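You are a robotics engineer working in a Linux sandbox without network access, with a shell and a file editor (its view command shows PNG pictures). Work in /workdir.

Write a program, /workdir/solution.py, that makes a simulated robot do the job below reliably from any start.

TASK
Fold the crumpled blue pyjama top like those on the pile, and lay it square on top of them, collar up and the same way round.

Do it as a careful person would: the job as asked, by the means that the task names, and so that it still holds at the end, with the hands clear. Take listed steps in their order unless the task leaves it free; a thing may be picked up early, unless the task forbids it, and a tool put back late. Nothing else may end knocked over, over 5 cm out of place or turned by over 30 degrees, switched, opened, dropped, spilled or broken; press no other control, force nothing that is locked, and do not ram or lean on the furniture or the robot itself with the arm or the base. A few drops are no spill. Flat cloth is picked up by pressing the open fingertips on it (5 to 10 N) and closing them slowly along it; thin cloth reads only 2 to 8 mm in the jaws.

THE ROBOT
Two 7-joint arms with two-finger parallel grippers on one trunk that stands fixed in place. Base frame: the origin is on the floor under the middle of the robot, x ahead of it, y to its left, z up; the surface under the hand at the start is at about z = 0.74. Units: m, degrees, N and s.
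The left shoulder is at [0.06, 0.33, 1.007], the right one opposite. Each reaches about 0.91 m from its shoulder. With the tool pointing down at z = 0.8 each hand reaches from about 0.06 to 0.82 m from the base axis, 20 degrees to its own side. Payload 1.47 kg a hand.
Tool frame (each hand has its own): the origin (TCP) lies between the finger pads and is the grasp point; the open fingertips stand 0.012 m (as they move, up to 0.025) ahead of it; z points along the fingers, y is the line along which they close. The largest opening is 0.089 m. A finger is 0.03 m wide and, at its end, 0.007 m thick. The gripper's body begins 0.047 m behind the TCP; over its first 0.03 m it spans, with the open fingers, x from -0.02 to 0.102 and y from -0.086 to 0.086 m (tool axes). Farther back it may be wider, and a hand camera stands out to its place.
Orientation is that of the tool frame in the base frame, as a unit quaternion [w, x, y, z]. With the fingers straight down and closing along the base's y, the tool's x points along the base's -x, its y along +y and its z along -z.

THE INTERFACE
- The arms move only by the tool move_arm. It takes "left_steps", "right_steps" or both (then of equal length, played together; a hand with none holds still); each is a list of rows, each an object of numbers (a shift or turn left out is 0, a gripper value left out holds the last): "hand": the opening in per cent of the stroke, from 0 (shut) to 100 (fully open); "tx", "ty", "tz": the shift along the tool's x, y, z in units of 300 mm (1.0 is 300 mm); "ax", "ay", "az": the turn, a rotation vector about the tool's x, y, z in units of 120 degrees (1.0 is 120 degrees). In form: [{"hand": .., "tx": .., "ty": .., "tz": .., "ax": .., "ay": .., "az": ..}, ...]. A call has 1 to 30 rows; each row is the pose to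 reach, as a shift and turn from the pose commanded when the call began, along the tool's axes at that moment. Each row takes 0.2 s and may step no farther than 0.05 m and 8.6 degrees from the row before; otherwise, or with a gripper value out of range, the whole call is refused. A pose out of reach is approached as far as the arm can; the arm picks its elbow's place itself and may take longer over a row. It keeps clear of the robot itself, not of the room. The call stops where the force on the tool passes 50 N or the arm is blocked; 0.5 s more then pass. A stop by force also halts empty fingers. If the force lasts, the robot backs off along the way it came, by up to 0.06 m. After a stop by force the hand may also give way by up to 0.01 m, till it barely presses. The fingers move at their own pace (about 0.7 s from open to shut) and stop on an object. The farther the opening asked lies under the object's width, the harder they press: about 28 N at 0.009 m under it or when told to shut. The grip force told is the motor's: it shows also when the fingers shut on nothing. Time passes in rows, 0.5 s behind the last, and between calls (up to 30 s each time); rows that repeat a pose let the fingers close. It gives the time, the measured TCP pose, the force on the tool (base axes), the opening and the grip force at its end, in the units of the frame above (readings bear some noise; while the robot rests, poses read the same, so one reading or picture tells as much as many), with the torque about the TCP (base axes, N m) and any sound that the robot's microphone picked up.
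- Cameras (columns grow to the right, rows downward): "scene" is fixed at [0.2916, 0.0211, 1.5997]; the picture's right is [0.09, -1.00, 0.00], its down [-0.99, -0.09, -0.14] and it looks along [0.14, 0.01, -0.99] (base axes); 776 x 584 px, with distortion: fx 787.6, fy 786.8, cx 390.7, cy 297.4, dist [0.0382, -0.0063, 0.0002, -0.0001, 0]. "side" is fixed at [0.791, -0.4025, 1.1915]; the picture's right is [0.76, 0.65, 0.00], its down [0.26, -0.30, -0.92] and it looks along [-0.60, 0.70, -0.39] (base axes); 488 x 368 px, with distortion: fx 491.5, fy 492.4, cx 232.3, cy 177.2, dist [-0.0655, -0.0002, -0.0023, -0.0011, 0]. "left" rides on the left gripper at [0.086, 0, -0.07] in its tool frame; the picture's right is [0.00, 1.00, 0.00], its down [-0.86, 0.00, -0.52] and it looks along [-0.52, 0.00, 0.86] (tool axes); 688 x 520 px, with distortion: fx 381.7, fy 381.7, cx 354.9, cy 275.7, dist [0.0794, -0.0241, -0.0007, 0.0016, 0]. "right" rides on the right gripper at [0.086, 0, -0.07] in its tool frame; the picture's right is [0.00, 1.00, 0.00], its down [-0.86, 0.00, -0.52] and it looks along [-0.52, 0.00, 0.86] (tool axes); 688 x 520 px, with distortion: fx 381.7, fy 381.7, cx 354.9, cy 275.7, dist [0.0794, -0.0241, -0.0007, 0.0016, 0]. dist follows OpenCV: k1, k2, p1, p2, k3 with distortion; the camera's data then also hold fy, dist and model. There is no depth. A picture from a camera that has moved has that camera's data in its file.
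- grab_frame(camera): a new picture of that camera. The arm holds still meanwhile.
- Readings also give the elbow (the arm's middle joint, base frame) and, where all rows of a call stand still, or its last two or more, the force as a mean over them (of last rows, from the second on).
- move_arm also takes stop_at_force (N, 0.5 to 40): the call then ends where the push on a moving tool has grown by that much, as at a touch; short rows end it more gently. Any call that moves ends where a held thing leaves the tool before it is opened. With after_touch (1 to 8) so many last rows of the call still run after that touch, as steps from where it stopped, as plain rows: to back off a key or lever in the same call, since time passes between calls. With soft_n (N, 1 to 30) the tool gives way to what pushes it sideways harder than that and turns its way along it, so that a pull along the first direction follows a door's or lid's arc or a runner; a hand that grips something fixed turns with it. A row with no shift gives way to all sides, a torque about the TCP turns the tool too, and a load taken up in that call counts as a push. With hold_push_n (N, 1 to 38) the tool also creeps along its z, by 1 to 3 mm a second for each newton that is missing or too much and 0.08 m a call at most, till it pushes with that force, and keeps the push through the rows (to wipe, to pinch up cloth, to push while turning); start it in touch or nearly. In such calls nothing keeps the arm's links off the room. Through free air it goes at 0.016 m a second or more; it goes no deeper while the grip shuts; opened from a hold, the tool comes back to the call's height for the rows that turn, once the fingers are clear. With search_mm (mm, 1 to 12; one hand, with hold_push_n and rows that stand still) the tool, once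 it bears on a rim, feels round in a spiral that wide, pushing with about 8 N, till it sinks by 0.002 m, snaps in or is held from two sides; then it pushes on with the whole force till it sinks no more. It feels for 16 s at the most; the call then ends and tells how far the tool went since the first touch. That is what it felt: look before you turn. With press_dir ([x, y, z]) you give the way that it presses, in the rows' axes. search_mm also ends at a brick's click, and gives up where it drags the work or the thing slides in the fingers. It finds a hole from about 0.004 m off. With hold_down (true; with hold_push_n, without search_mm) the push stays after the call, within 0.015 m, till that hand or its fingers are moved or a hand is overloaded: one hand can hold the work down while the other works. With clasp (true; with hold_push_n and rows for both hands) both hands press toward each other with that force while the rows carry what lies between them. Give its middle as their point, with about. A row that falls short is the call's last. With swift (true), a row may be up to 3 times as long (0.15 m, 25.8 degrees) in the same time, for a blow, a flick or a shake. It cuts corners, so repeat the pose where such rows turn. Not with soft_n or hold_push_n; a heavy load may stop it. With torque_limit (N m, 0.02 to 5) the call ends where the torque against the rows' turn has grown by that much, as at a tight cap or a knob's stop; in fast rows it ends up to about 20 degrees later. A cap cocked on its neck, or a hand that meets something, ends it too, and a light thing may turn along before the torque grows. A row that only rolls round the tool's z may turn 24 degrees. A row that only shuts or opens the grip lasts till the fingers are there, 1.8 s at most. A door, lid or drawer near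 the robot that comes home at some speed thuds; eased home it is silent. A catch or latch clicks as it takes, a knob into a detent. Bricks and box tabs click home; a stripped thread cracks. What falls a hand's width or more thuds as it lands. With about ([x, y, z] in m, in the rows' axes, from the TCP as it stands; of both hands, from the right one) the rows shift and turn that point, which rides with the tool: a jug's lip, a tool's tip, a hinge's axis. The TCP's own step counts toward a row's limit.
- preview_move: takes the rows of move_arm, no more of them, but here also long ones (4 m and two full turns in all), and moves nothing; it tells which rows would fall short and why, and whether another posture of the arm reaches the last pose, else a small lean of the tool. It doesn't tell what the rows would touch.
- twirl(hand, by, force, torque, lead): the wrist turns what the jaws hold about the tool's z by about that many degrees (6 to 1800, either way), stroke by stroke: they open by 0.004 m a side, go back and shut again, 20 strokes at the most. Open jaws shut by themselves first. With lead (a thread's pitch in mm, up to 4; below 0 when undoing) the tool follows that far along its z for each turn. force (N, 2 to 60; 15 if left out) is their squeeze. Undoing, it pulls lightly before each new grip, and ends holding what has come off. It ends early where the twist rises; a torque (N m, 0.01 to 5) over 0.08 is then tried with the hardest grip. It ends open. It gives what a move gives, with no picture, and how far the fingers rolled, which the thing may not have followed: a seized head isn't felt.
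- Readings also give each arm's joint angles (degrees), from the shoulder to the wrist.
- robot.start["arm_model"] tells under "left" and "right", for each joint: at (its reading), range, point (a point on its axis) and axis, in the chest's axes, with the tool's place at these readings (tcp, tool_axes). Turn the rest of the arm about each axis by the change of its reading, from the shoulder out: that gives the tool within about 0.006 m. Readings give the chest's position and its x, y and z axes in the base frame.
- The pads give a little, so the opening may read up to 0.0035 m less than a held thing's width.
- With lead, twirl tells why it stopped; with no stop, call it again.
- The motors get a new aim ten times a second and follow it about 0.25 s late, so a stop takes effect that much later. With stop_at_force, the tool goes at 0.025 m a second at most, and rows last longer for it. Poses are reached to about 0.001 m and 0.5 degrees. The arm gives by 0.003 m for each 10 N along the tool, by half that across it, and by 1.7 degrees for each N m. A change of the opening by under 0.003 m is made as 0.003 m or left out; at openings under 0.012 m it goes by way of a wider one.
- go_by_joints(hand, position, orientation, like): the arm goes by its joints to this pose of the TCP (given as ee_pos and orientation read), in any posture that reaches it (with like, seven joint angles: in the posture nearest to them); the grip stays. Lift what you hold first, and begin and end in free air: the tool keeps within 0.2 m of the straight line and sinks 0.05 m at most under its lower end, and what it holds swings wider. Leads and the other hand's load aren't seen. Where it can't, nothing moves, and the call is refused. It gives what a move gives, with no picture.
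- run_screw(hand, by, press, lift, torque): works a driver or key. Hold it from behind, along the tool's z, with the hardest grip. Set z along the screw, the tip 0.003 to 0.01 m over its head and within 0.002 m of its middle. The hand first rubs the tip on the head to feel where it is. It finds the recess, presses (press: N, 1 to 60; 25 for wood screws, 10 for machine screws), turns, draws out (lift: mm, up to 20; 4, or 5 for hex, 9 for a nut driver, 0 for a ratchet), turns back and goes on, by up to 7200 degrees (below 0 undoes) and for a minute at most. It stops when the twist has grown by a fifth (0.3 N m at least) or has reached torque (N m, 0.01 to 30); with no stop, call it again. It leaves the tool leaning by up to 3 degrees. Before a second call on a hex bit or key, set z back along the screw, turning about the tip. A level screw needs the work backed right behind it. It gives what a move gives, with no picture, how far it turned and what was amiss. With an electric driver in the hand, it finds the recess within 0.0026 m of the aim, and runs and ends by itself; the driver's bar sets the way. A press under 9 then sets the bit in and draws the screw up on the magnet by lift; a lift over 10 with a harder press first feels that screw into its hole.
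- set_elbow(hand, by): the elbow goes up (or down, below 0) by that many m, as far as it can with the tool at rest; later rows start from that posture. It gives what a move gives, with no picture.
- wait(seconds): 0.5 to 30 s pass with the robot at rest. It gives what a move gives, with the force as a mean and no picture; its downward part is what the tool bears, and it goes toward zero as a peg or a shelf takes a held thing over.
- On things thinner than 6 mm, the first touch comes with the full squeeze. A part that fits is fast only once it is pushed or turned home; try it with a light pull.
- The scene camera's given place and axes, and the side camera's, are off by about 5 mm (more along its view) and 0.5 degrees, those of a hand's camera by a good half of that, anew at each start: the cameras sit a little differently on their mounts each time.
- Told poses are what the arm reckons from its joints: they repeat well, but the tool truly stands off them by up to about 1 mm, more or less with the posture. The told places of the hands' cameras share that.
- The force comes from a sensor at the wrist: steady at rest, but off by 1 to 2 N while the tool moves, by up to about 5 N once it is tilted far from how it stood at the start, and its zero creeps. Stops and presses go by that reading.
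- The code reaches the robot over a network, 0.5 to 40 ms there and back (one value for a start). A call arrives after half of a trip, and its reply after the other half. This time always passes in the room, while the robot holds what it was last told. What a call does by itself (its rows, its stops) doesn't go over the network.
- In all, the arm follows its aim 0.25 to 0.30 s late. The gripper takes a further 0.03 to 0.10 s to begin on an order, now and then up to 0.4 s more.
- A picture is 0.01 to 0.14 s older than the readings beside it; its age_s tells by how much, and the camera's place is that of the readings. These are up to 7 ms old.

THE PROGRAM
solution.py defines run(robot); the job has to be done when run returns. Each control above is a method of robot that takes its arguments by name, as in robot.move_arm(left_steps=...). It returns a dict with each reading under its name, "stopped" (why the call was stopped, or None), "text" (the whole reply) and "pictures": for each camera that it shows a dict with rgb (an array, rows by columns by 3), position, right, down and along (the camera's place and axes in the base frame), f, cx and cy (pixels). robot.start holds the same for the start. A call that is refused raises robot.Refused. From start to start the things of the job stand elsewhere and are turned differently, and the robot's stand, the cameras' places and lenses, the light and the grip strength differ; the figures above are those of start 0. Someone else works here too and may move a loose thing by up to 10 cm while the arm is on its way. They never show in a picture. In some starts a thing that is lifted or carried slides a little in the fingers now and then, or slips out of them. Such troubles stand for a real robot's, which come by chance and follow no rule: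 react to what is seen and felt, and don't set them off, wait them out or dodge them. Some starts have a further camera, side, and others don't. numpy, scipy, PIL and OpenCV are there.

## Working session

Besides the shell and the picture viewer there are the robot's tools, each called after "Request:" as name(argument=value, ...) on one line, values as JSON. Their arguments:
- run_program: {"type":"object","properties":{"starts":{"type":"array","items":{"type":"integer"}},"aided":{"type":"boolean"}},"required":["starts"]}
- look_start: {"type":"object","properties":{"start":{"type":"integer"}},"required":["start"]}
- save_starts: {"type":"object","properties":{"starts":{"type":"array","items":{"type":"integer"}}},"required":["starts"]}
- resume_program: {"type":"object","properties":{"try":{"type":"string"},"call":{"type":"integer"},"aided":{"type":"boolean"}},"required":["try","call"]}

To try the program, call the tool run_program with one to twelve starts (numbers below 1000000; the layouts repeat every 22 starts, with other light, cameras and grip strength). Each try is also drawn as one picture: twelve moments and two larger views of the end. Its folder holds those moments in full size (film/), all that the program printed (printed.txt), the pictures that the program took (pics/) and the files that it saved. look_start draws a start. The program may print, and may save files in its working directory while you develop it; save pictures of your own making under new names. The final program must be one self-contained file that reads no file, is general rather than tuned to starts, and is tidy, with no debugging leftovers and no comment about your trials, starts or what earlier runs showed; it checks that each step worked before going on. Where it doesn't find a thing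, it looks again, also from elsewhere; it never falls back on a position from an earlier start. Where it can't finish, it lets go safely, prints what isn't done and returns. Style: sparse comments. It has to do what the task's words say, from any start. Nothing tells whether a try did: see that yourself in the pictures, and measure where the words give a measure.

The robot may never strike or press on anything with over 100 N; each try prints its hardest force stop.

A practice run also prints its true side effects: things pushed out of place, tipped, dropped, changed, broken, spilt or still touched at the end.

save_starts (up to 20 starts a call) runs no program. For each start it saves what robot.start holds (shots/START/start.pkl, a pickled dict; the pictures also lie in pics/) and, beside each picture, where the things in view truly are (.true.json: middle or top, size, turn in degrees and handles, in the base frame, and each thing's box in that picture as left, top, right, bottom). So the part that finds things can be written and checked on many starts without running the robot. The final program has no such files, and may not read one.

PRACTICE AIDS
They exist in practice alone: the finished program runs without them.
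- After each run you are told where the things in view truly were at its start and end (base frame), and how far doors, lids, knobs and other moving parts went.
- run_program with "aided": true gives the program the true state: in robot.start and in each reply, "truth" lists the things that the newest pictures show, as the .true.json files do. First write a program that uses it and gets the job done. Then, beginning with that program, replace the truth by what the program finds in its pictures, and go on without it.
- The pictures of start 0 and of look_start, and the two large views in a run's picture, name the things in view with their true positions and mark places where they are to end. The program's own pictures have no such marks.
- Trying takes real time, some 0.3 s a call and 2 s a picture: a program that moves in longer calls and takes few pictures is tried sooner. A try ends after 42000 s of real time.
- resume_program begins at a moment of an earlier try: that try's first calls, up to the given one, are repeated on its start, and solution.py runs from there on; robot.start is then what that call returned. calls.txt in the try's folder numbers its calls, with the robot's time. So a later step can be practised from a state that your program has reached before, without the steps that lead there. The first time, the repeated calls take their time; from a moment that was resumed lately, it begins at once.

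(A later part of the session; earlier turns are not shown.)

```bash
cd /workdir; cat src/e_eyes* src/f_hands*
```

```text
# ---------------------------------------------------------------- looking and feeling

class Bench:
    """What is known of the table and the pile."""

    def __init__(self, robot, arms):
        self.robot, self.arms = robot, arms
        self.height = TABLE_HEIGHT
        self.pile_height = TABLE_HEIGHT + 0.04
        self.edge = 0.0
        self.sides = (-1.0, 1.0)
        self.pile = self.pile_mask = self.middle = self.workplace = self.surface = None
        self.roomy = self.clear = None

    def viewpoint(self, hand, target, aside, height=0.6):
        """The pose from which the hand's camera sees the target above the fingers."""
        shoulder = self.arms.shoulder[hand]
        y = np.clip(target[1] + aside, shoulder[1] - 0.4, shoulder[1] + 0.4)
        x = np.clip(target[0] - height / 5, 0.43, 0.56 + (0.6 - height) / 2)
        pose = np.array([x, y, self.height + height, 0, 19 + math.degrees(math.atan2(target[0] - x, height)), 0])
        pose[:3] -= tool_axes(pose)[0] @ HAND_CAMERA
        return pose

    def shoot(self, poses):
        for hand, pose in poses.items():
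            if self.arms.elbow_astray(hand) or abs(self.arms.state[hand + '_joint angles'][6]) > 165:
                self.arms.unwind(hand, self.arms.parked(hand))
        self.arms.travel({hand: [pose] for hand, pose in poses.items()}, STROKE)
        return [self.robot.grab_frame(camera=hand)['pictures'][hand] for hand in poses]

    def overview(self, target, spread=0.135):
        poses = {h: self.viewpoint(h, target, SIDE[h] * spread) for h in HANDS}
        return self.shoot(poses)

    def silhouette(self, pictures, measure, z):
        """The largest patch of a colour, and a place at its rim that no picture shows."""
        view = Map(pictures, z)
        mask = solid((view.layer(measure) > 0.5) & (MAP_X > self.edge)[:, None])
        if mask.sum() * CELL ** 2 < 0.008:
            return view, None, None
        hidden = np.argwhere(grown(mask, 0.006) & ~view.seen)
        return view, Blob(mask, self.edge), from_cells(hidden[len(hidden) // 2][::-1]) if len(hidden) else None

    def find(self, pictures, measure, z, name):
        """Look from further places till the patch is seen whole."""
        pictures = list(pictures)
        sweep = [(x, y) for y in (0.0, -0.45, 0.45) for x in (0.4, 0.75)]
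        for tries in range(len(sweep) + 3):
            view, blob, hidden = self.silhouette(pictures, measure, z)
            if blob and (hidden is None or tries >= 3 + 6 - len(sweep)):
                return view, blob
            if not blob and not sweep:
                break
            pictures += self.overview(hidden if blob else sweep.pop(0))
        raise GiveUp(f'the {name} was not found')

    def survey(self):
        y = np.mean([self.arms.pose(h)[1] for h in HANDS])
        for hand in HANDS:
            self.arms.unwind(hand, self.viewpoint(hand, (0.72, y), SIDE[hand] * 0.2))
        pictures = self.overview((0.72, y), 0.2) + self.overview((0.32, y), 0.2)
        view, heap = self.find(pictures, blueness, self.height + 0.01, 'blue top')
        view, green = self.find(view.pictures, greenness, self.pile_height, 'pile')
        view = Map(view.pictures, self.height)
        known = grown(heap.mask, 0.035) | grown(green.mask, 0.045)
        even = grown(grown(view.layer(plain) > 0.5, 0.002), -0.002)
        patches = ndimage.label(grown(even & ~known, -0.01))[0]
        touching = np.bincount(patches[grown(known, 0.02)])
        touching[0] = 0
        table = grown(np.isin(patches, np.flatnonzero(touching > 0.2 * touching.max())), 0.01)
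        columns = table[:, table.any(0) & ~grown(known, 0.01).any(0)]
        self.edge = np.median(MAP_X[columns.argmax(0)]) - 0.005
        self.surface = grown(grown(table | known | (MAP_X < self.edge + 0.02)[:, None], 0.014), -0.014)
        self.roomy = signed_distance(self.surface)
        self.sides = MAP_Y[table.any(0)][[0, -1]]
        self.note_pile(green.mask)
        self.middle = heap.centre
        self.feel_table(heap)
        self.feel_pile(green.centre)

    def note_pile(self, mask):
        self.pile_mask = mask
        self.clear = signed_distance(self.surface & ~grown(mask, 0.02))
        line = np.c_[np.full(len(MAP_Y), max(self.edge + 0.2, 0.5)), MAP_Y]
        self.workplace = line[np.argmin(excess(sample(self.clear, line) + 0.22, 0.05) + (MAP_Y / 0.3) ** 2)]

    def floor(self, point):
        return self.pile_height if sample(self.pile_mask, point[None], 0)[0] else self.height

    def nearest_hand(self, point):
        return min(HANDS, key=lambda h: length(point - self.arms.shoulder[h][:2]))

    def alone(self, hand):
        """Get the other hand out of the way."""
        other, = set(HANDS) - {hand}
        self.arms.travel({other: [self.arms.parked(other)]})

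    def touch(self, point, top):
        """The height of the surface at a point, felt from above."""
        hand = self.nearest_hand(point)
        self.alone(hand)
        pose = self.arms.leaned(hand, np.r_[point, top, self.arms.bearing(hand, point), 0, 0])[0]
        self.arms.travel({hand: [shifted(pose, z=0.08), pose]}, 0.0)
        self.arms.play({hand: [shifted(pose, z=-d) for d in np.arange(0.003, 0.09, 0.003)]}, stop_at_force=2)
        felt, touched = self.arms.pose(hand), self.arms.state['stopped']
        self.arms.move({hand: [shifted(felt, z=0.12)]}, STROKE)
        if not touched:
            raise GiveUp('the surface was not felt')
        return felt[2] - overhang(felt, 0.0)

    def feel_table(self, heap):
        ring = heap.centre + way(np.arange(0, 360, 15)) * (length(heap.outline - heap.centre).max() + 0.05)
        ring = ring[(sample(self.clear, ring) < -0.04) & (ring[:, 0] > self.edge + 0.05)]
        if len(ring):
            spot = min(ring, key=lambda p: self.arms.strain(self.nearest_hand(p), p))
            felt = self.touch(spot, self.height + 0.03)
            if abs(felt - self.height) < 0.015:
                self.height = felt

    def feel_pile(self, near):
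        for _ in range(3):
            self.measure_pile(near)
            near = self.pile.centre
            felt = self.touch(near, self.height + 0.085)
            if felt > self.height + 0.015:
                self.pile_height = felt
                return
        raise GiveUp('the pile was not felt')

    def close_views(self, point, z):
        hand = self.nearest_hand(point)
        self.alone(hand)
        return [self.shoot({hand: self.viewpoint(hand, point, aside, 0.42 + z - self.height)})[0]
                for aside in (0.11, -0.11)]

    def measure_pile(self, near):
        view, green = self.find(self.close_views(near, self.pile_height), greenness, self.pile_height, 'pile')
        self.pile = Box(green, collar_way(green))
        self.note_pile(green.mask)

    def blue(self, pictures, z):
        view, blob = self.find(pictures, blueness, z, 'blue top')
        return view, blob.with_motif(np.where(view.seen, view.layer(warmth), -1))

    def look(self, thickness=0.006):
        """The blue top's silhouette."""
        target = (np.clip(self.middle[0], self.edge + 0.22, self.edge + 0.3), self.middle[1])
        view, blob = self.blue(self.overview(target), self.height + thickness)
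        self.middle = blob.centre
        green = solid(Map(view.pictures, self.pile_height).layer(greenness) > 0.5)
        if green.sum() > 0.8 * self.pile_mask.sum():
            self.note_pile(green)
        return blob

    def look_on_pile(self):
        """The folded top's rectangle on the pile."""
        z = self.pile_height + 0.012
        view, blob = self.blue(self.close_views(self.pile.centre, z), z)
        green = Map(view.pictures, self.pile_height).layer(greenness) > 0.5
        stray = largest(grown(green & ~grown(self.pile_mask, 0.012) & grown(self.pile_mask, 0.12), -0.002))
        if stray.sum() * CELL ** 2 > 5e-4:
            self.note_pile(self.pile_mask | grown(stray, 0.016))
            raise Trouble('the pile has been moved')
        return Box(blob, self.pile.axis)

# ---------------------------------------------------------------- handling cloth

OPENING, LET_GO = 0.034, 0.024
PRESS = 7.5
MOST_PINCHES = 44
LAY_RUN = 0.07
FOLD_ROLL, LAY_ROLL = 40, 30
WITHDRAWAL = [(0, 0), (0, 0), (0.018, 0.009), (0.04, 0.026), (0.055, 0.06), (0.06, 0.1)]

Plan = collections.namedtuple('Plan', 'cost spots poses keys ends onward centre')
Hang = collections.namedtuple('Hang', 'spots own shape upward')


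@dataclasses.dataclass
class Spot:
    """A place to pinch, with the way into the cloth and the line along which the jaws should close."""
    point: np.ndarray
    inward: np.ndarray
    closing: np.ndarray
    care: float = 0.3
    thickness: float = 0.005
    opening: float = OPENING
    roll: float = 0.0

    def shut(self, pose):
        """The pose after a pinch in which the inner finger has stayed in its place."""
        jaws = tool_axes(pose)[0, :2, 1]
        return shifted(pose, jaws * np.clip(1.4 * jaws @ self.inward, -1, 1) * self.opening / 2)


class Hands:
    """Pinching, laying and folding."""

    def __init__(self, arms, bench):
        self.arms, self.bench = arms, bench
        self.holding, self.released, self.pinches = set(), [], 0

    def just_held(self, point):
        return any(length(point - place) < 0.07 for place in self.released)

    def feasible(self, poses, keys):
        """Whether the hands can come down on the poses and then follow the keys."""
        over = {h: shifted(p, z=0.11) for h, p in poses.items()}
        idle = {h: self.arms.parked(h) for h in HANDS if h not in poses}
        return self.arms.feasible(self.arms.trace({h: [p, *keys[h]] for h, p in poses.items()}, over), idle)

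    def choices(self, spots, goals, turn=0.0):
        return {h: self.arms.grip_choices(h, s, self.bench.floor(s.point) + 0.01, goals[h], turn)
                for h, s in spots.items()}

    def holds(self, hand):
        return self.arms.gap(hand) > 0.001

    def check_hold(self):
        if not all(self.holds(h) for h in self.holding):
            raise Trouble('the cloth is not in the fingers')

    def press_on(self, spots, poses):
        """Set the open fingertips on the spots, with a light push."""
        arms, resting = self.arms, {}
        for hand, pose in poses.items():
            spot = spots[hand]
            cloth = max(0.003, spot.thickness - spot.opening * abs(tool_axes(pose)[0, 2, 1]))
            resting[hand] = shifted(pose, z=self.bench.floor(spot.point) + cloth + overhang(pose, spot.opening) - pose[2])
        for hand in set(HANDS) - set(poses):
            arms.travel({hand: [arms.parked(hand)]})
        arms.travel({h: [shifted(p, z=0.11)] for h, p in resting.items()}, spot.opening)
        for hand in poses:
            arms.raise_elbow(hand)
        arms.move({h: [shifted(p, z=0.06)] for h, p in resting.items()})
        zero = {h: arms.force(h)[2] for h in poses}
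        arms.move({h: [shifted(p, z=0.008), p] for h, p in resting.items()})
        for _ in range(9):
            push = {h: arms.force(h)[2] - zero[h] for h in poses}
            if all(5 <= p <= 10 for p in push.values()):
                break
            arms.play({h: [shifted(arms.pose(h), z=-0.004 if p < 0.8 else (p - PRESS) * 0.0004)]
                       for h, p in push.items()})

    def pinch(self, spots, poses):
        if self.pinches == MOST_PINCHES:
            raise GiveUp('too many steps have failed')
        self.pinches += 1
        self.press_on(spots, poses)
        share, rows = np.array([0.25, 0.5, 0.75, 1, 1]), {}
        for hand, spot in spots.items():
            pose, gaps = self.arms.pose(hand), spot.opening * (1 - share)
            rows[hand] = pose + share[:, None] * (spot.shut(pose) - pose)
            rows[hand][:, 2] += [overhang(pose, max(gap, spot.thickness)) - overhang(pose, spot.opening) for gap in gaps]
        self.holding = set(poses)
        self.arms.play(rows, gaps)
        self.check_hold()

    def release(self, onward=np.zeros(2)):
        """Open a little and draw the fingers off the cloth, onward where the arms can."""
        arms = self.arms
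        poses, self.holding = {h: arms.pose(h) for h in self.holding}, set()
        self.released = [pose[:2] for pose in poses.values()]
        for share in (1, 0.5, 0):
            rows = {h: arms.leaned(h, [shifted(p, onward * share * far, z) for far, z in WITHDRAWAL])
                    for h, p in poses.items()}
            if arms.feasible(rows):
                break
        arms.play(rows, LET_GO + max(arms.gap(h) for h in poses) - 0.005)

    def set_down(self):
        """After a failed step: bring what is still held down on the free table and let go."""
        arms, bench = self.arms, self.bench
        try:
            for hand in [h for h in self.holding if not self.holds(h)]:
                self.holding.remove(hand)
                arms.move({hand: [shifted(arms.pose(hand), z=0.06)]}, 0.05)
                if self.holding and arms.pose(hand)[2] > bench.pile_height + 0.12:
                    arms.travel({hand: [arms.parked(hand)]})
            poses = {h: arms.pose(h) for h in self.holding}
            if poses and min(p[2] for p in poses.values()) > bench.pile_height + 0.06:
                middle = np.mean([p[:3] for p in poses.values()], 0)
                over = bench.workplace - middle[:2]
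                arms.move({h: [shifted(p, over), shifted(p, over, bench.height + 0.08 - middle[2])]
                           for h, p in poses.items()})
                bench.middle = bench.workplace
        except Trouble:
            pass
        if self.holding:
            with contextlib.suppress(Trouble):
                self.release()

    def attempt(self, step, plan):
        """Whether the step ran to its end; the hands are empty after it either way."""
        try:
            step(plan)
        except Trouble:
            self.set_down()
            return False
        return True

    def let_go_pose(self, hand, point, yaw, lean, z):
        limits = self.arms.bearing(hand, point) + np.array([-1, 1]) * (YAW_RANGE - 10)
        pose = self.arms.leaned(hand, np.r_[point, z, np.clip(yaw, *limits), lean])[0]
        return shifted(pose, z=overhang(pose, LET_GO))

    def route(self, picks, ends, drag, depths, floor):
        """Key poses from the pinch up to a free hang, from where the cloth is drawn out along `drag`."""
        tops, short = {}, max(depths.values()) < 0.25
        for hand, end in ends.items():
            tops[hand] = shifted(end, -drag * (depths[hand] + LAY_RUN), floor + depths[hand] + 0.035 - end[2])
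            tops[hand][4:] = way(self.arms.bearing(hand, tops[hand])) * np.clip((tops[hand][2] - 1.05) * 150, 0, 35)
            if short:
                tops[hand][4:] = across(drag) * (end[4:] @ across(drag))
        before, after = (np.mean([p[:2] for p in poses.values()], 0) for poses in (picks, tops))
        stages = ((0, 0.3), (0.03, 1), (0.5, 1), (1, 1)) if short else ((0.03, 0.2), (0.25, 0.65), (0.6, 0.95), (1, 1))
        keys = {}
        for hand, pick in picks.items():
            a, b = pick[:2] - before, tops[hand][:2] - after
            keys[hand] = []
            for share, rise in stages:
                key = pick + share * (tops[hand] - pick)
                key[4:] = pick[4:] + rise * (tops[hand][4:] - pick[4:])
                key[:2] = before + share * (after - before) + (
                    max(length(a) - 0.006 * rise, 0) * way(heading(a) + share * wrap(heading(b) - heading(a))))
                key[2] = pick[2] + rise * (tops[hand][2] - pick[2])
                keys[hand].append(key)
        return keys

    def plan_carry(self, hand, spot, place, turn, drag, depth):
        """A pinch and a path that lay a folded edge on the pile, as level in the fingers as it was taken."""
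        arms, floor = self.arms, self.bench.pile_height
        for cost, poses in arms.grips(self.choices({hand: spot}, {hand: place}, turn), 12):
            pick = spot.shut(poses[hand])
            axes = Rotation.from_euler('z', turn, degrees=True).as_matrix() @ tool_axes(pick)[0]
            rolled = math.degrees(math.atan2(-axes[:2, 2] @ drag, -axes[2, 2]))
            for roll in range(LAY_ROLL, -36, -5):
                tipping = Rotation.from_rotvec(np.r_[across(drag), 0] * (roll - rolled), degrees=True).as_matrix()
                end = pose_of(np.r_[place, floor + 0.007 + spot.thickness], tipping @ axes, pick[3] + turn)
                end = shifted(end, z=overhang(end, LET_GO))
                if abs(arms.leaned(hand, end) - end).max() < 1:
                    keys = self.route({hand: pick}, {hand: end}, drag, {hand: depth}, floor)
                    if self.feasible({hand: pick}, {hand: keys[hand] + [end, shifted(end, z=0.09)]}):
                        cost += ((LAY_ROLL - roll) / 30) ** 2 + arms.strain(hand, place, floor)
                        return Plan(cost, {hand: spot}, poses, keys, {hand: end}, drag, self.bench.pile.centre)
        return None

    def plan_move(self, spots, places, turn, drag, depths):
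        """Pinch poses and paths that lay the spots at the places on the table, or None."""
        floor = self.bench.height
        for cost, poses in self.arms.grips(self.choices(spots, places, turn)):
            picks = {h: spots[h].shut(p) for h, p in poses.items()}
            for roll in (LAY_ROLL, 0):
                ends = {h: self.let_go_pose(h, places[h], p[3] + turn, -drag * roll, floor + 0.007 + spots[h].thickness)
                        for h, p in picks.items()}
                keys = self.route(picks, ends, drag, depths, floor)
                if self.feasible(picks, {h: keys[h] + [ends[h], shifted(ends[h], z=0.09)] for h in keys}):
                    return Plan(cost, spots, poses, keys, ends, drag, None)
        return None

    def plan_lay(self, hang, later, mirrors=(1,)):
        """The best way to hang the cloth from its spots and draw it out on the table.

        The hang gives the spots, the outline and the way up in the cloth's own axes; `later` rates a placement.
        """
        arms, bench, spots = self.arms, self.bench, hang.spots
        own, middle = np.array(hang.own), hang.shape.mean(0)
        depths = own @ hang.upward - (hang.shape @ hang.upward).min()
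        x, y, turn, mirror = (g.ravel() for g in np.meshgrid(
            np.arange(bench.edge + 0.1, 0.8, 0.015), np.arange(-0.4, 0.45, 0.025), np.arange(0, 360, 10), mirrors))
        keep = sample(bench.clear, np.c_[x, y]) < -0.08
        centre, turn, mirror = np.c_[x, y][keep], turn[keep], mirror[keep]

        def place(points):
            points = (np.atleast_2d(points) - middle)[:, None] * np.c_[mirror, np.ones(len(mirror))]
            return centre + turned(points, turn)

        rim, ends = place(np.vstack([hang.shape, resample(hang.shape, 0.07)])), place(own)
        drag = place(middle + hang.upward)[0] - centre
        tops, high = ends - drag * (depths[:, None, None] + LAY_RUN), bench.height + depths.max()
        trail = np.vstack([rim - drag * LAY_RUN, rim])
        cost = (later(place, mirror < 0) + excess(sample(bench.clear, trail) + 0.015, 0.015).max(0)
                + excess(sample(bench.roomy, ends) + 0.1, 0.02).max(0)
                + excess(np.maximum(bench.sides[0] - tops[..., 1], tops[..., 1] - bench.sides[1]) + 0.3, 0.06).max(0)
                + excess(bench.edge + 0.02 - rim[..., 0], 0.04).max(0)
                + (trail[..., 0].min(0) < bench.edge) * (drag[:, 1] / 0.6) ** 2
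                + 50 * ((ends[..., 0] < bench.edge + 0.02) | (sample(bench.clear, ends) > -0.015)).any(0))
        options = []
        for hands in itertools.permutations(HANDS, len(own)):
            if len(own) == 1:
                twist = np.zeros(len(cost))
                strain = (arms.strain(hands[0], ends[0], bench.height) + arms.strain(hands[0], spots[0].point)
                          + 0.5 * arms.strain(hands[0], tops[0], high) + excess(bench.edge + 0.12 - tops[0][:, 0], 0.03))
            else:
                a, b = (hands.index(h) for h in HANDS)
                twist = wrap(heading(ends[a] - ends[b]) - heading(spots[a].point - spots[b].point))
                strain = (arms.pair_strain(spots[a].point, spots[b].point) + (twist / 110) ** 4
                          + 0.5 * arms.pair_strain(ends[a], ends[b], bench.height)
                          + 0.3 * arms.pair_strain(*(ends[[a, b]] + 0.05 * drag), bench.height).clip(0, 20)
                          + 0.3 * arms.pair_strain(tops[a], tops[b], high))
            options += [((cost + strain)[k], hands, k, twist[k]) for k in np.argsort(cost + strain)[:600]]
        tried = []
        for total, hands, k, twist in sorted(options):
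            if total > 60 or len(tried) == 15:
                break
            if any(hands == h and length(ends[:, k] - ends[:, j]).max() < 0.04 for h, j in tried):
                continue
            tried.append((hands, k))
            plan = self.plan_move(dict(zip(hands, spots)), dict(zip(hands, ends[:, k])), twist, drag[k],
                                  dict(zip(hands, depths)))
            if plan:
                return plan._replace(cost=total + 0.5 * plan.cost, centre=centre[k])
        return None

    def stretch(self, ends):
        """Draw the hands apart till the cloth between them is taut; the ends are brought to that width."""
        arms = self.arms

        def span(poses):
            return poses['left'][:3] - poses['right'][:3]

        def widened(poses, width):
            change = unit(span(poses)) * (width - length(span(poses))) / 2
            return {h: shifted(p, SIDE[h] * change[:2], SIDE[h] * change[2]) for h, p in poses.items()}

        slack = None
        while True:
            now = {h: arms.pose(h) for h in HANDS}
            width = length(span(now))
            pull = (arms.force('right') - arms.force('left')) @ unit(span(now)) / 2
            slack = min(pull, 0.2) if slack is None else slack
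            wider, last = widened(now, width + 0.028), widened(ends, width + 0.028)
            if (pull > slack + 0.55 or width > 0.47 or not arms.feasible(arms.trace({h: [wider[h], last[h]] for h in HANDS}))
                    or any(p[0] < self.bench.edge or sample(self.bench.clear, p[None, :2])[0] > 0 for p in last.values())):
                return widened(ends, width - np.clip((pull - slack - 0.7) * 0.012, 0, 0.022))
            arms.move({h: [p] for h, p in wider.items()})
            self.check_hold()

    def lay(self, plan):
        arms = self.arms
        self.pinch(plan.spots, plan.poses)
        arms.move(plan.keys)
        self.check_hold()
        ends = self.stretch(plan.ends) if len(plan.ends) == 2 else plan.ends
        arms.move({h: [end] for h, end in ends.items()})
        self.check_hold()
        self.bench.middle = plan.centre
        self.release(plan.onward)

    def arc(self, hand, pick, origin, normal, height, roll):
        radius = max((pick[:2] - origin) @ normal - 0.015 * abs(way(pick[3]) @ normal), 0.04)
        lean = pick[4:] + normal * (roll - pick[4:] @ normal) * (roll > 0)
        end = self.let_go_pose(hand, pick[:2] - 2 * radius * normal, pick[3], lean, self.bench.height + height)
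        keys = []
        for angle in np.radians(np.arange(30, 181, 30)):
            key = pick + (end - pick) * angle / math.pi
            key[:2] = pick[:2] - normal * radius * (1 - math.cos(angle))
            keys.append(shifted(key, z=min(0.75 * radius + 0.01, radius) * math.sin(angle)))
        return keys

    def plan_fold(self, spots, origin, normal, height):
        """Pinch poses and arcs that turn the flap on the normal's side over the line through the origin."""
        plans = []
        for hands in itertools.permutations(HANDS, len(spots)):
            taken = dict(zip(hands, spots))
            goals = {h: mirrored(s.point, normal, origin @ normal) for h, s in taken.items()}
            for (cost, poses), roll in itertools.product(self.arms.grips(self.choices(taken, goals), 10), (FOLD_ROLL, 0)):
                picks = {h: taken[h].shut(p) for h, p in poses.items()}
                keys = {h: self.arc(h, p, origin, normal, height, roll) for h, p in picks.items()}
                if self.feasible(picks, {h: k + [shifted(k[-1], z=0.09)] for h, k in keys.items()}):
                    cost += sum(self.arms.strain(h, goal, self.bench.height) for h, goal in goals.items()).clip(0, 5) / 2
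                    plans.append(Plan(cost, taken, poses, keys, None, -normal, None))
                    break
        return min(plans, key=lambda plan: plan.cost, default=None)

    def fold(self, plan):
        self.pinch(plan.spots, plan.poses)
        self.arms.move(plan.keys, step=0.035)
        self.check_hold()
        self.release(plan.onward)
```

```bash
cd /workdir; cat src/g_job*
```

```text
# ---------------------------------------------------------------- spreading

NEARLY_FLAT = 0.112
HEM, CUFFS = (('hem', 1), ('hem', -1)), (('cuff', 1), ('cuff', -1))
SIDES = {side: (('hem', side), ('cuff', side)) for side in (1, -1)}
# For each pair of corners: the way up when the top hangs from it, and the pairs that then come out clean.
HOLDS = {SIDES[1]: (way(-7), [SIDES[-1]]), SIDES[-1]: (way(187), [SIDES[1]]),
         HEM: (way(-90), list(SIDES.values())), CUFFS: (way(90), [HEM])}
HELD_AT = {'hem': np.array([0.14, -0.19]), 'cuff': np.array([0.22, 0.11])}
FLAW_COST = {'hem': 18, 'cuff': 12}
STRIP = np.array([[0, 0], [-0.2, 0.08], [-0.46, 0.05], [-0.46, -0.05], [-0.2, -0.08]])
TIP_INSET, EDGE_INSET = 0.022, 0.013
NECK_RIM = FINE_RIM[(abs(FINE_RIM[:, 0]) < 0.1) & (FINE_RIM[:, 1] > 0)]
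HEM_RIM = FINE_RIM[(abs(FINE_RIM[:, 0]) < 0.07) & (FINE_RIM[:, 1] < 0)]


def spot_inside(blob, tip, inward, closing=None, inset=TIP_INSET, **more):
    """A spot just inside a tip of the cloth, and on the table."""
    depths = np.arange(inset, 0.1, 0.003)
    points = tip + depths[:, None] * inward
    good = (points[:, 0] > blob.brink + 0.02) & (sample(blob.distance, points) < -0.008)
    return Spot(points[np.argmax(good)], inward, inward if closing is None else closing, **more)


class Spreader:
    """Works on the top till it lies flat, face down and within reach."""

    def __init__(self, arms, bench, hands):
        self.arms, self.bench, self.hands = arms, bench, hands
        self.moves = []
        self.chance = np.random.default_rng(0)

    def two_hands(self, picks, goals=None):
        """The strain of two hands pinching at a pair of points and going on to another, whichever hand takes which."""
        def strain(left, right):
            onward = 0 if goals is None else self.arms.pair_strain(goals[left], goals[right], self.bench.height)
            return self.arms.pair_strain(picks[left], picks[right]) + 0.5 * onward
        return np.minimum(strain(0, 1), strain(1, 0))

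    def one_hand(self, picks, goals):
        return np.minimum(*(self.arms.strain(h, picks) + 0.5 * self.arms.strain(h, goals, self.bench.height)
                            for h in HANDS))

    def corner_picks(self, place, names):
        """Where the corners of a flat top are pinched, and a cost for what of them hangs over the brink."""
        points = place([HELD_AT[kind] * [side, 1] for kind, side in names])
        hanging = np.maximum(self.bench.edge + 0.03 - points[..., 0], 0)
        points[..., 0] += hanging
        return points, sum(excess(part, 0.008 if kind == 'hem' else 0.03) for part, (kind, _) in zip(hanging, names))

    def folding_strain(self, place):
        hem, collar = place([[0.064, -0.195], [-0.064, -0.195]]), place([[0.064, 0.16], [-0.064, 0.16]])
        cost = np.minimum(self.two_hands(hem, collar), 14 + self.one_hand(hem.mean(0), collar.mean(0)))
        for side, names in SIDES.items():
            (picks, hanging), goals = self.corner_picks(place, names), place([[side * 0.03, -0.19], [-side * 0.02, 0.11]])
            cost += hanging + np.minimum(self.two_hands(picks, goals), 4 + self.one_hand(picks, goals).sum(0))
        cost += excess(self.bench.edge + 0.02 - place([[0.14, 0.175], [-0.14, 0.175]])[..., 0], 0.01).max(0)
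        return cost + self.one_hand(place([0, 0])[0], self.bench.pile.centre).clip(0, 20)

    def holding_strain(self, place, pairs):
        picks = [self.corner_picks(place, names) for names in pairs]
        return np.min([self.two_hands(points) + hanging for points, hanging in picks], 0)

    def nearness(self, place, shape):
        reach = np.minimum(*(self.arms.strain(h, place(shape)) for h in HANDS)).clip(0, 6).max(0)
        return reach + excess(length(place(shape.mean(0))[0] - self.bench.workplace), 0.08)

    def corner_spot(self, fit, name, upward):
        """The spot at a corner, the point of the pattern that is then held, and how far the corner is spoilt."""
        corner, inward = CORNERS[name]
        guess = fit.place(corner)
        way_in = unit(fit.place(corner + 0.03 * inward) - guess)
        tip = fit.blob.corner(guess, way_in)
        creased = abs(fit.crease_distance(corner)) < 0.04
        if creased:
            spot = spot_inside(fit.blob, tip, fit.blob.inward(tip))
        elif name[0] == 'hem':
            spot = spot_inside(fit.blob, tip, way_in, unit(guess - fit.place(corner - 0.02 * upward)), care=0.6)
        else:
            spot = spot_inside(fit.blob, tip, way_in)
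        flaw = np.clip((length(spot.point - guess) - TIP_INSET - 0.012) / 0.025, 0.4 * self.hands.just_held(spot.point), 1)
        held = corner + inward * (np.clip((spot.point - guess) @ way_in, TIP_INSET, 0.05) + 0.012)
        return spot, held, max(flaw, creased)

    def plan_hold(self, fit, names, patience):
        """Hang the top from two of its corners and lay it out; a further step costs `patience`."""
        inside = [CORNERS[n][0] + 0.02 * CORNERS[n][1] for n in names]
        if any(fit.doubled(p) and abs(fit.crease_distance(p)) > 0.04 for p in inside):
            return None
        upward, clean = HOLDS[names]
        spots, own, flaws = zip(*(self.corner_spot(fit, n, upward) for n in names))
        flat = 0 if names == CUFFS else 0.9 - 0.6 * max(flaws)
        front = fit.front_chance()

        def later(place, flipped):
            done = flat * np.where(flipped, front, 1 - front)
            holding = np.minimum(self.holding_strain(place, clean), 8 + self.holding_strain(place, SIDES.values()))
            return done * np.minimum(self.folding_strain(place), 45) + (1 - done) * patience + (1.1 - done) * holding

        shape = folded(PATTERN, upward, (np.array(own) @ upward).max() + 0.04)
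        plan = self.hands.plan_lay(Hang(spots, own, shape, upward), later, (1, -1))
        spoilt = sum(FLAW_COST[kind] * flaw for (kind, _), flaw in zip(names, flaws))
        return plan and plan._replace(cost=plan.cost + spoilt + 5 * (names == CUFFS) + 4 * self.moves[-4:].count(names))

    def plan_pair(self, blob, a, b):
        """Hang the cloth from two tips of which nothing more is known."""
        def later(place, _):
            return self.nearness(place, shape) + 0.5 * self.two_hands(place(shape[1:3])).clip(0, 12)
        spots = [spot_inside(blob, tip, blob.inward(tip), thickness=0.007) for tip in (a, b)]
        half, depth = (0.23, 0.33) if length(a - b) > 0.36 else (0.21, 0.43)
        shape = np.array([[half, 0], [0.15, -depth], [-0.15, -depth], [-half, 0]])
        return self.hands.plan_lay(Hang(spots, shape[[0, 3]], shape, way(90)), later)

    def plan_strip(self, blob, tip):
        """Hang the cloth from one tip and draw it out long."""
        def later(place, _):
            return self.two_hands(place([[0, 0], [-0.42, 0]])) + 0.5 * self.nearness(place, STRIP)
        spot = spot_inside(blob, tip, blob.inward(tip), thickness=0.007)
        return self.hands.plan_lay(Hang([spot], STRIP[:1], STRIP, way(0)), later)

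    def untangle(self, blob):
        """For a top whose lie isn't understood: draw it out from a fresh tip, then hang it from both ends."""
        ends, before = blob.ends(), self.moves[-1] if self.moves else None
        if length(ends[1] - ends[0]) > {'strip': 0.3, 'ends': np.inf, None: np.inf}.get(before, 0.4):
            plan = self.plan_pair(blob, *ends)
            if plan:
                return 'ends', plan
        tips = [tip for tip, _, _ in blob.tips()] + list(ends)
        doubt = min(0.02 * len(self.moves), 0.4)
        tips.sort(key=lambda tip: 0.1 * self.hands.just_held(tip)
                  - length(tip - blob.centre) * self.chance.uniform(1 - doubt, 1))
        for tip in tips + list(blob.outline[::20]):
            plan = self.plan_strip(blob, tip)
            if plan:
                return 'strip', plan
        raise GiveUp('no part of the top is within reach')

    def ready(self, fit, misses):
        """Whether the top is flat enough to be folded; the demands ease with each try that fell short."""
        ease = min(misses, 6)
        hem, cuffs = (fit.missing([CORNERS[n][0] for n in names]).max() for names in (HEM, CUFFS))
        return (fit.blob.motif is None and fit.error < 0.7 + 0.08 * ease
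                and hem < 0.035 + 0.004 * ease and cuffs < 0.055 + 0.004 * ease
                and fit.missing(NECK_RIM).max() < 0.012 + 0.001 * ease
                and fit.missing(HEM_RIM).max() < 0.02 + 0.002 * ease
                and self.folding_strain(lambda points: fit.place(np.atleast_2d(points))[:, None])[0] < 30 + 8 * misses)

    def spread(self):
        misses = 0
        while True:
            blob = self.bench.look()
            fit = Fit.flat(blob)
            if blob.area > NEARLY_FLAT and fit.error < 1.4 and fit.worst < 0.09:
                if self.ready(fit, misses):
                    self.moves.append('fold')
                    return fit
                misses += blob.motif is None
            else:
                fit = Fit.creased(blob)
                fit = fit if fit.error < 0.7 and fit.worst < 0.06 and fit.agrees() else None
            plans = [(names, self.plan_hold(fit, names, 20 + 6 * misses)) for names in HOLDS] if fit else []
            plans = [(names, plan) for names, plan in plans if plan]
            kind, plan = min(plans, key=lambda pair: pair[1].cost) if plans else self.untangle(blob)
            self.moves.append(kind)
            self.hands.attempt(self.hands.lay, plan)


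# ---------------------------------------------------------------- folding and stacking

LAST_FRESH_START = 32
SIZE_MARGIN = np.array([0.012, 0.008])
SIDE_BULGE, END_BULGE = 0.009, 0.007
HEM_TAPER, ONE_HAND_TAPER = 0.014, 0.03
FOLD_GRIP = 0.017


class Job:
    def __init__(self, robot):
        self.arms = Arms(robot)
        self.bench = Bench(robot, self.arms)
        self.hands = Hands(self.arms, self.bench)
        self.spreader = Spreader(self.arms, self.bench, self.hands)

    def size(self):
        """The length and width to fold to; the pile's rounded edges make it look a little smaller."""
        return np.array([self.bench.pile.length, self.bench.pile.width]) + SIZE_MARGIN

    def leeway(self):
        """A factor on the limits that grows as the steps run out."""
        return np.interp(self.hands.pinches, [14, LAST_FRESH_START], [1.0, 1.3])

    def flap_spots(self, fit, origin, normal, least):
        """Spots at the cuff and the hem corner of a side, as far as they still lie beyond the crease."""
        blob, lengthwise = fit.blob, way(fit.turn + 90)
        beyond, along = (blob.outline - origin) @ normal, fit.own(blob.outline)[:, 1]
        spots = []
        sleeve, hem = (beyond > least) & (along > 0), (beyond > least) & (along < -0.08)
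        if sleeve.any():
            tip = blob.outline[sleeve][np.argmax((beyond + 0.5 * along)[sleeve])]
            spots.append(spot_inside(blob, tip, unit(-normal - 0.4 * lengthwise), normal, care=0.6))
        if hem.any():
            tip = blob.outline[hem][np.argmax((beyond - 0.7 * along)[hem])]
            spots.append(spot_inside(blob, tip + 0.018 * lengthwise, -normal, inset=EDGE_INSET, care=0.6))
        return spots

    def fold_side(self, fit, side, half_widths, height):
        """Fold one side over, with both hands or corner by corner; the half widths are those at hem and shoulder."""
        for tries in range(5):
            origin, upper = fit.place(np.c_[side * half_widths, [HEM_LINE, COLLAR_LINE]])
            normal = -side * across(unit(upper - origin))
            spots = self.flap_spots(fit, origin, normal, 0.035 if tries else 0.02)
            if not spots:
                return fit
            plans = (self.hands.plan_fold(some, origin + SIDE_BULGE * normal, normal, height)
                     for some in [spots] + [[spot] for spot in spots])
            plan = next((plan for plan in plans if plan and (plan.cost < 10 or len(plan.spots) == 1)), None)
            if not plan:
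                raise Trouble('a side is out of reach')
            self.hands.attempt(self.hands.fold, plan)
            fit = fit.followed(self.bench.look(0.008), origin, normal)
            if fit.error > 0.7:
                raise Trouble('the top has lost its shape')
        raise Trouble('a side does not stay folded')

    def fold_sides(self, fit):
        width, lengthwise = self.size()[1], way(fit.turn + 90)
        both = self.plan_half(fit.place([0, HEM_LINE]), lengthwise, width - HEM_TAPER, fit.centre, 2)
        half_widths = np.array([width - (HEM_TAPER if both else ONE_HAND_TAPER), width]) / 2
        side = 1 if way(fit.turn)[0] < 0 else -1
        fit = self.fold_side(fit, side, half_widths, 0.012)
        crease, _ = fit.blob.edge(fit.place([0, 0.09]), side * way(fit.turn), 0.16)
        short = np.clip(width / 2 - abs(fit.own(crease)[0]), -0.016, 0.016)
        fit = self.fold_side(fit, -side, half_widths + 0.5 * short, 0.017)
        return Box(fit.blob, lengthwise)

    def plan_half(self, hem, axis, width, crease, count):
        asides = [0] if count == 1 else [width / 2 - 0.02, 0.02 - width / 2]
        spots = [Spot(hem + EDGE_INSET * axis + aside * across(axis), axis, axis, care=1.0 if count == 2 else 3.0,
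                      thickness=0.008) for aside in asides]
        return self.hands.plan_fold(spots, crease, -axis, 0.024)

    def check_strip(self, strip):
        sides = [strip.blob.edge(strip.place(0.1), s * across(strip.axis), 0.14)[0] for s in (1, -1)]
        misfit = max(abs(length(sides[0] - sides[1]) + 0.004 - self.size()[1]) / 0.021, strip.spill / 0.02,
                     abs(strip.length - COLLAR_LINE + HEM_LINE) / 0.035, (1 - strip.fill) / 0.13)
        if misfit > self.leeway() and self.hands.pinches < LAST_FRESH_START:
            raise Trouble('the sides are not folded to the width of the pile')

    def fold_in_half(self, strip):
        for _ in range(3):
            self.check_strip(strip)
            upper = max(self.size()[0], strip.length / 2 + 0.012) - END_BULGE
            (left, _), (right, _) = (strip.blob.edge(strip.place(0.04 - strip.length / 2), s * across(strip.axis), 0.05)
                                     for s in (1, -1))
            hem = strip.place(-strip.length / 2, strip.own((left + right) / 2)[1])
            plans = (self.plan_half(hem, strip.axis, length(left - right), strip.place(strip.length / 2 - upper), count)
                     for count in (2, 1))
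            plan = next((plan for plan in plans if plan), None)
            if not plan:
                raise Trouble('the hem is out of reach')
            self.hands.attempt(self.hands.fold, plan)
            strip = Box(self.bench.look(0.014), strip.axis)
            if strip.length < 0.3:
                return strip
        raise Trouble('the hem does not stay folded')

    def plan_carry(self, bundle, aim):
        """Take the bundle by its folded edge, let it hang and lay it on the pile with the printed half up."""
        pile = self.bench.pile
        spot = Spot(bundle.place(0.006 - bundle.length / 2), bundle.axis, bundle.axis,
                    care=5, thickness=0.012, opening=0.05, roll=24)
        axis = way(heading(pile.axis) + aim[2])
        place = pile.place(*aim[:2]) + (FOLD_GRIP - bundle.length / 2) * axis
        turn = wrap(heading(axis) - heading(bundle.axis) + 180 * (bundle.blob.motif is None))
        plans = [self.hands.plan_carry(hand, spot, place, some, -axis, bundle.length - 0.03)
                 for hand in HANDS for some in (turn, turn - math.copysign(360, turn))]
        if not any(plans):
            raise Trouble('the folded top is out of reach')
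        return min(filter(None, plans), key=lambda plan: plan.cost)

    def shape_fault(self, bundle):
        """How far the bundle is from a neat one of the pile's size; the limit is 1."""
        return max(abs([bundle.length, bundle.width] - self.size()).max() / 0.021,
                   bundle.spill / 0.012, (1 - bundle.fill) / 0.13)

    def place_fault(self, top):
        """How far the top is from lying square on the pile, front up and collar to collar; the limit is 1."""
        if top.blob.motif is None:
            return np.inf
        pile, half = self.bench.pile, self.size() / 2
        motif = top.own(top.blob.motif) - [top.length / 2 - COLLAR_LINE + MOTIF[1], 0]
        return max((abs(pile.own(top.blob.outline)) - half).max() / 0.012,
                   (half - abs(pile.own(top.corners()))).max() / 0.018,
                   abs(wrap(heading(top.axis) - heading(pile.axis))) / 6, abs(motif).max() / 0.028)

    def stack(self, bundle):
        bench, aim = self.bench, np.zeros(3)
        bench.measure_pile(bench.pile.centre)
        for tries in range(5):
            if self.shape_fault(bundle) > 1.8 - 0.3 * min(tries, 2) and self.hands.pinches < LAST_FRESH_START:
                break
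            laid = self.hands.attempt(self.hands.lay, self.plan_carry(bundle, aim))
            if not laid and bundle.blob.motif is None:
                bundle = Box(bench.look(0.014), bundle.axis)
                continue
            bundle = bench.look_on_pile()
            if max(self.shape_fault(bundle), self.place_fault(bundle)) < max(self.leeway(), 1 + 0.07 * tries):
                return
            if bundle.blob.motif is None:
                break
            off = np.r_[bench.pile.own(bundle.centre), wrap(heading(bundle.axis) - heading(bench.pile.axis))]
            aim -= laid * 0.5 * np.clip(off, [-0.02, -0.015, -6], [0.02, 0.015, 6])
        raise Trouble('the top does not lie neatly on the pile')

    def run(self):
        self.bench.survey()
        for _ in range(8):
            try:
                return self.stack(self.fold_in_half(self.fold_sides(self.spreader.spread())))
            except Trouble as trouble:
                reason = trouble
                self.hands.set_down()
            if self.hands.pinches >= LAST_FRESH_START:
                break
        raise GiveUp(reason)


def run(robot):
    job = Job(robot)
    try:
        job.run()
    except (GiveUp, Trouble, robot.Refused) as reason:
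        job.hands.set_down()
        print('The top is not folded and stacked:', reason)
```

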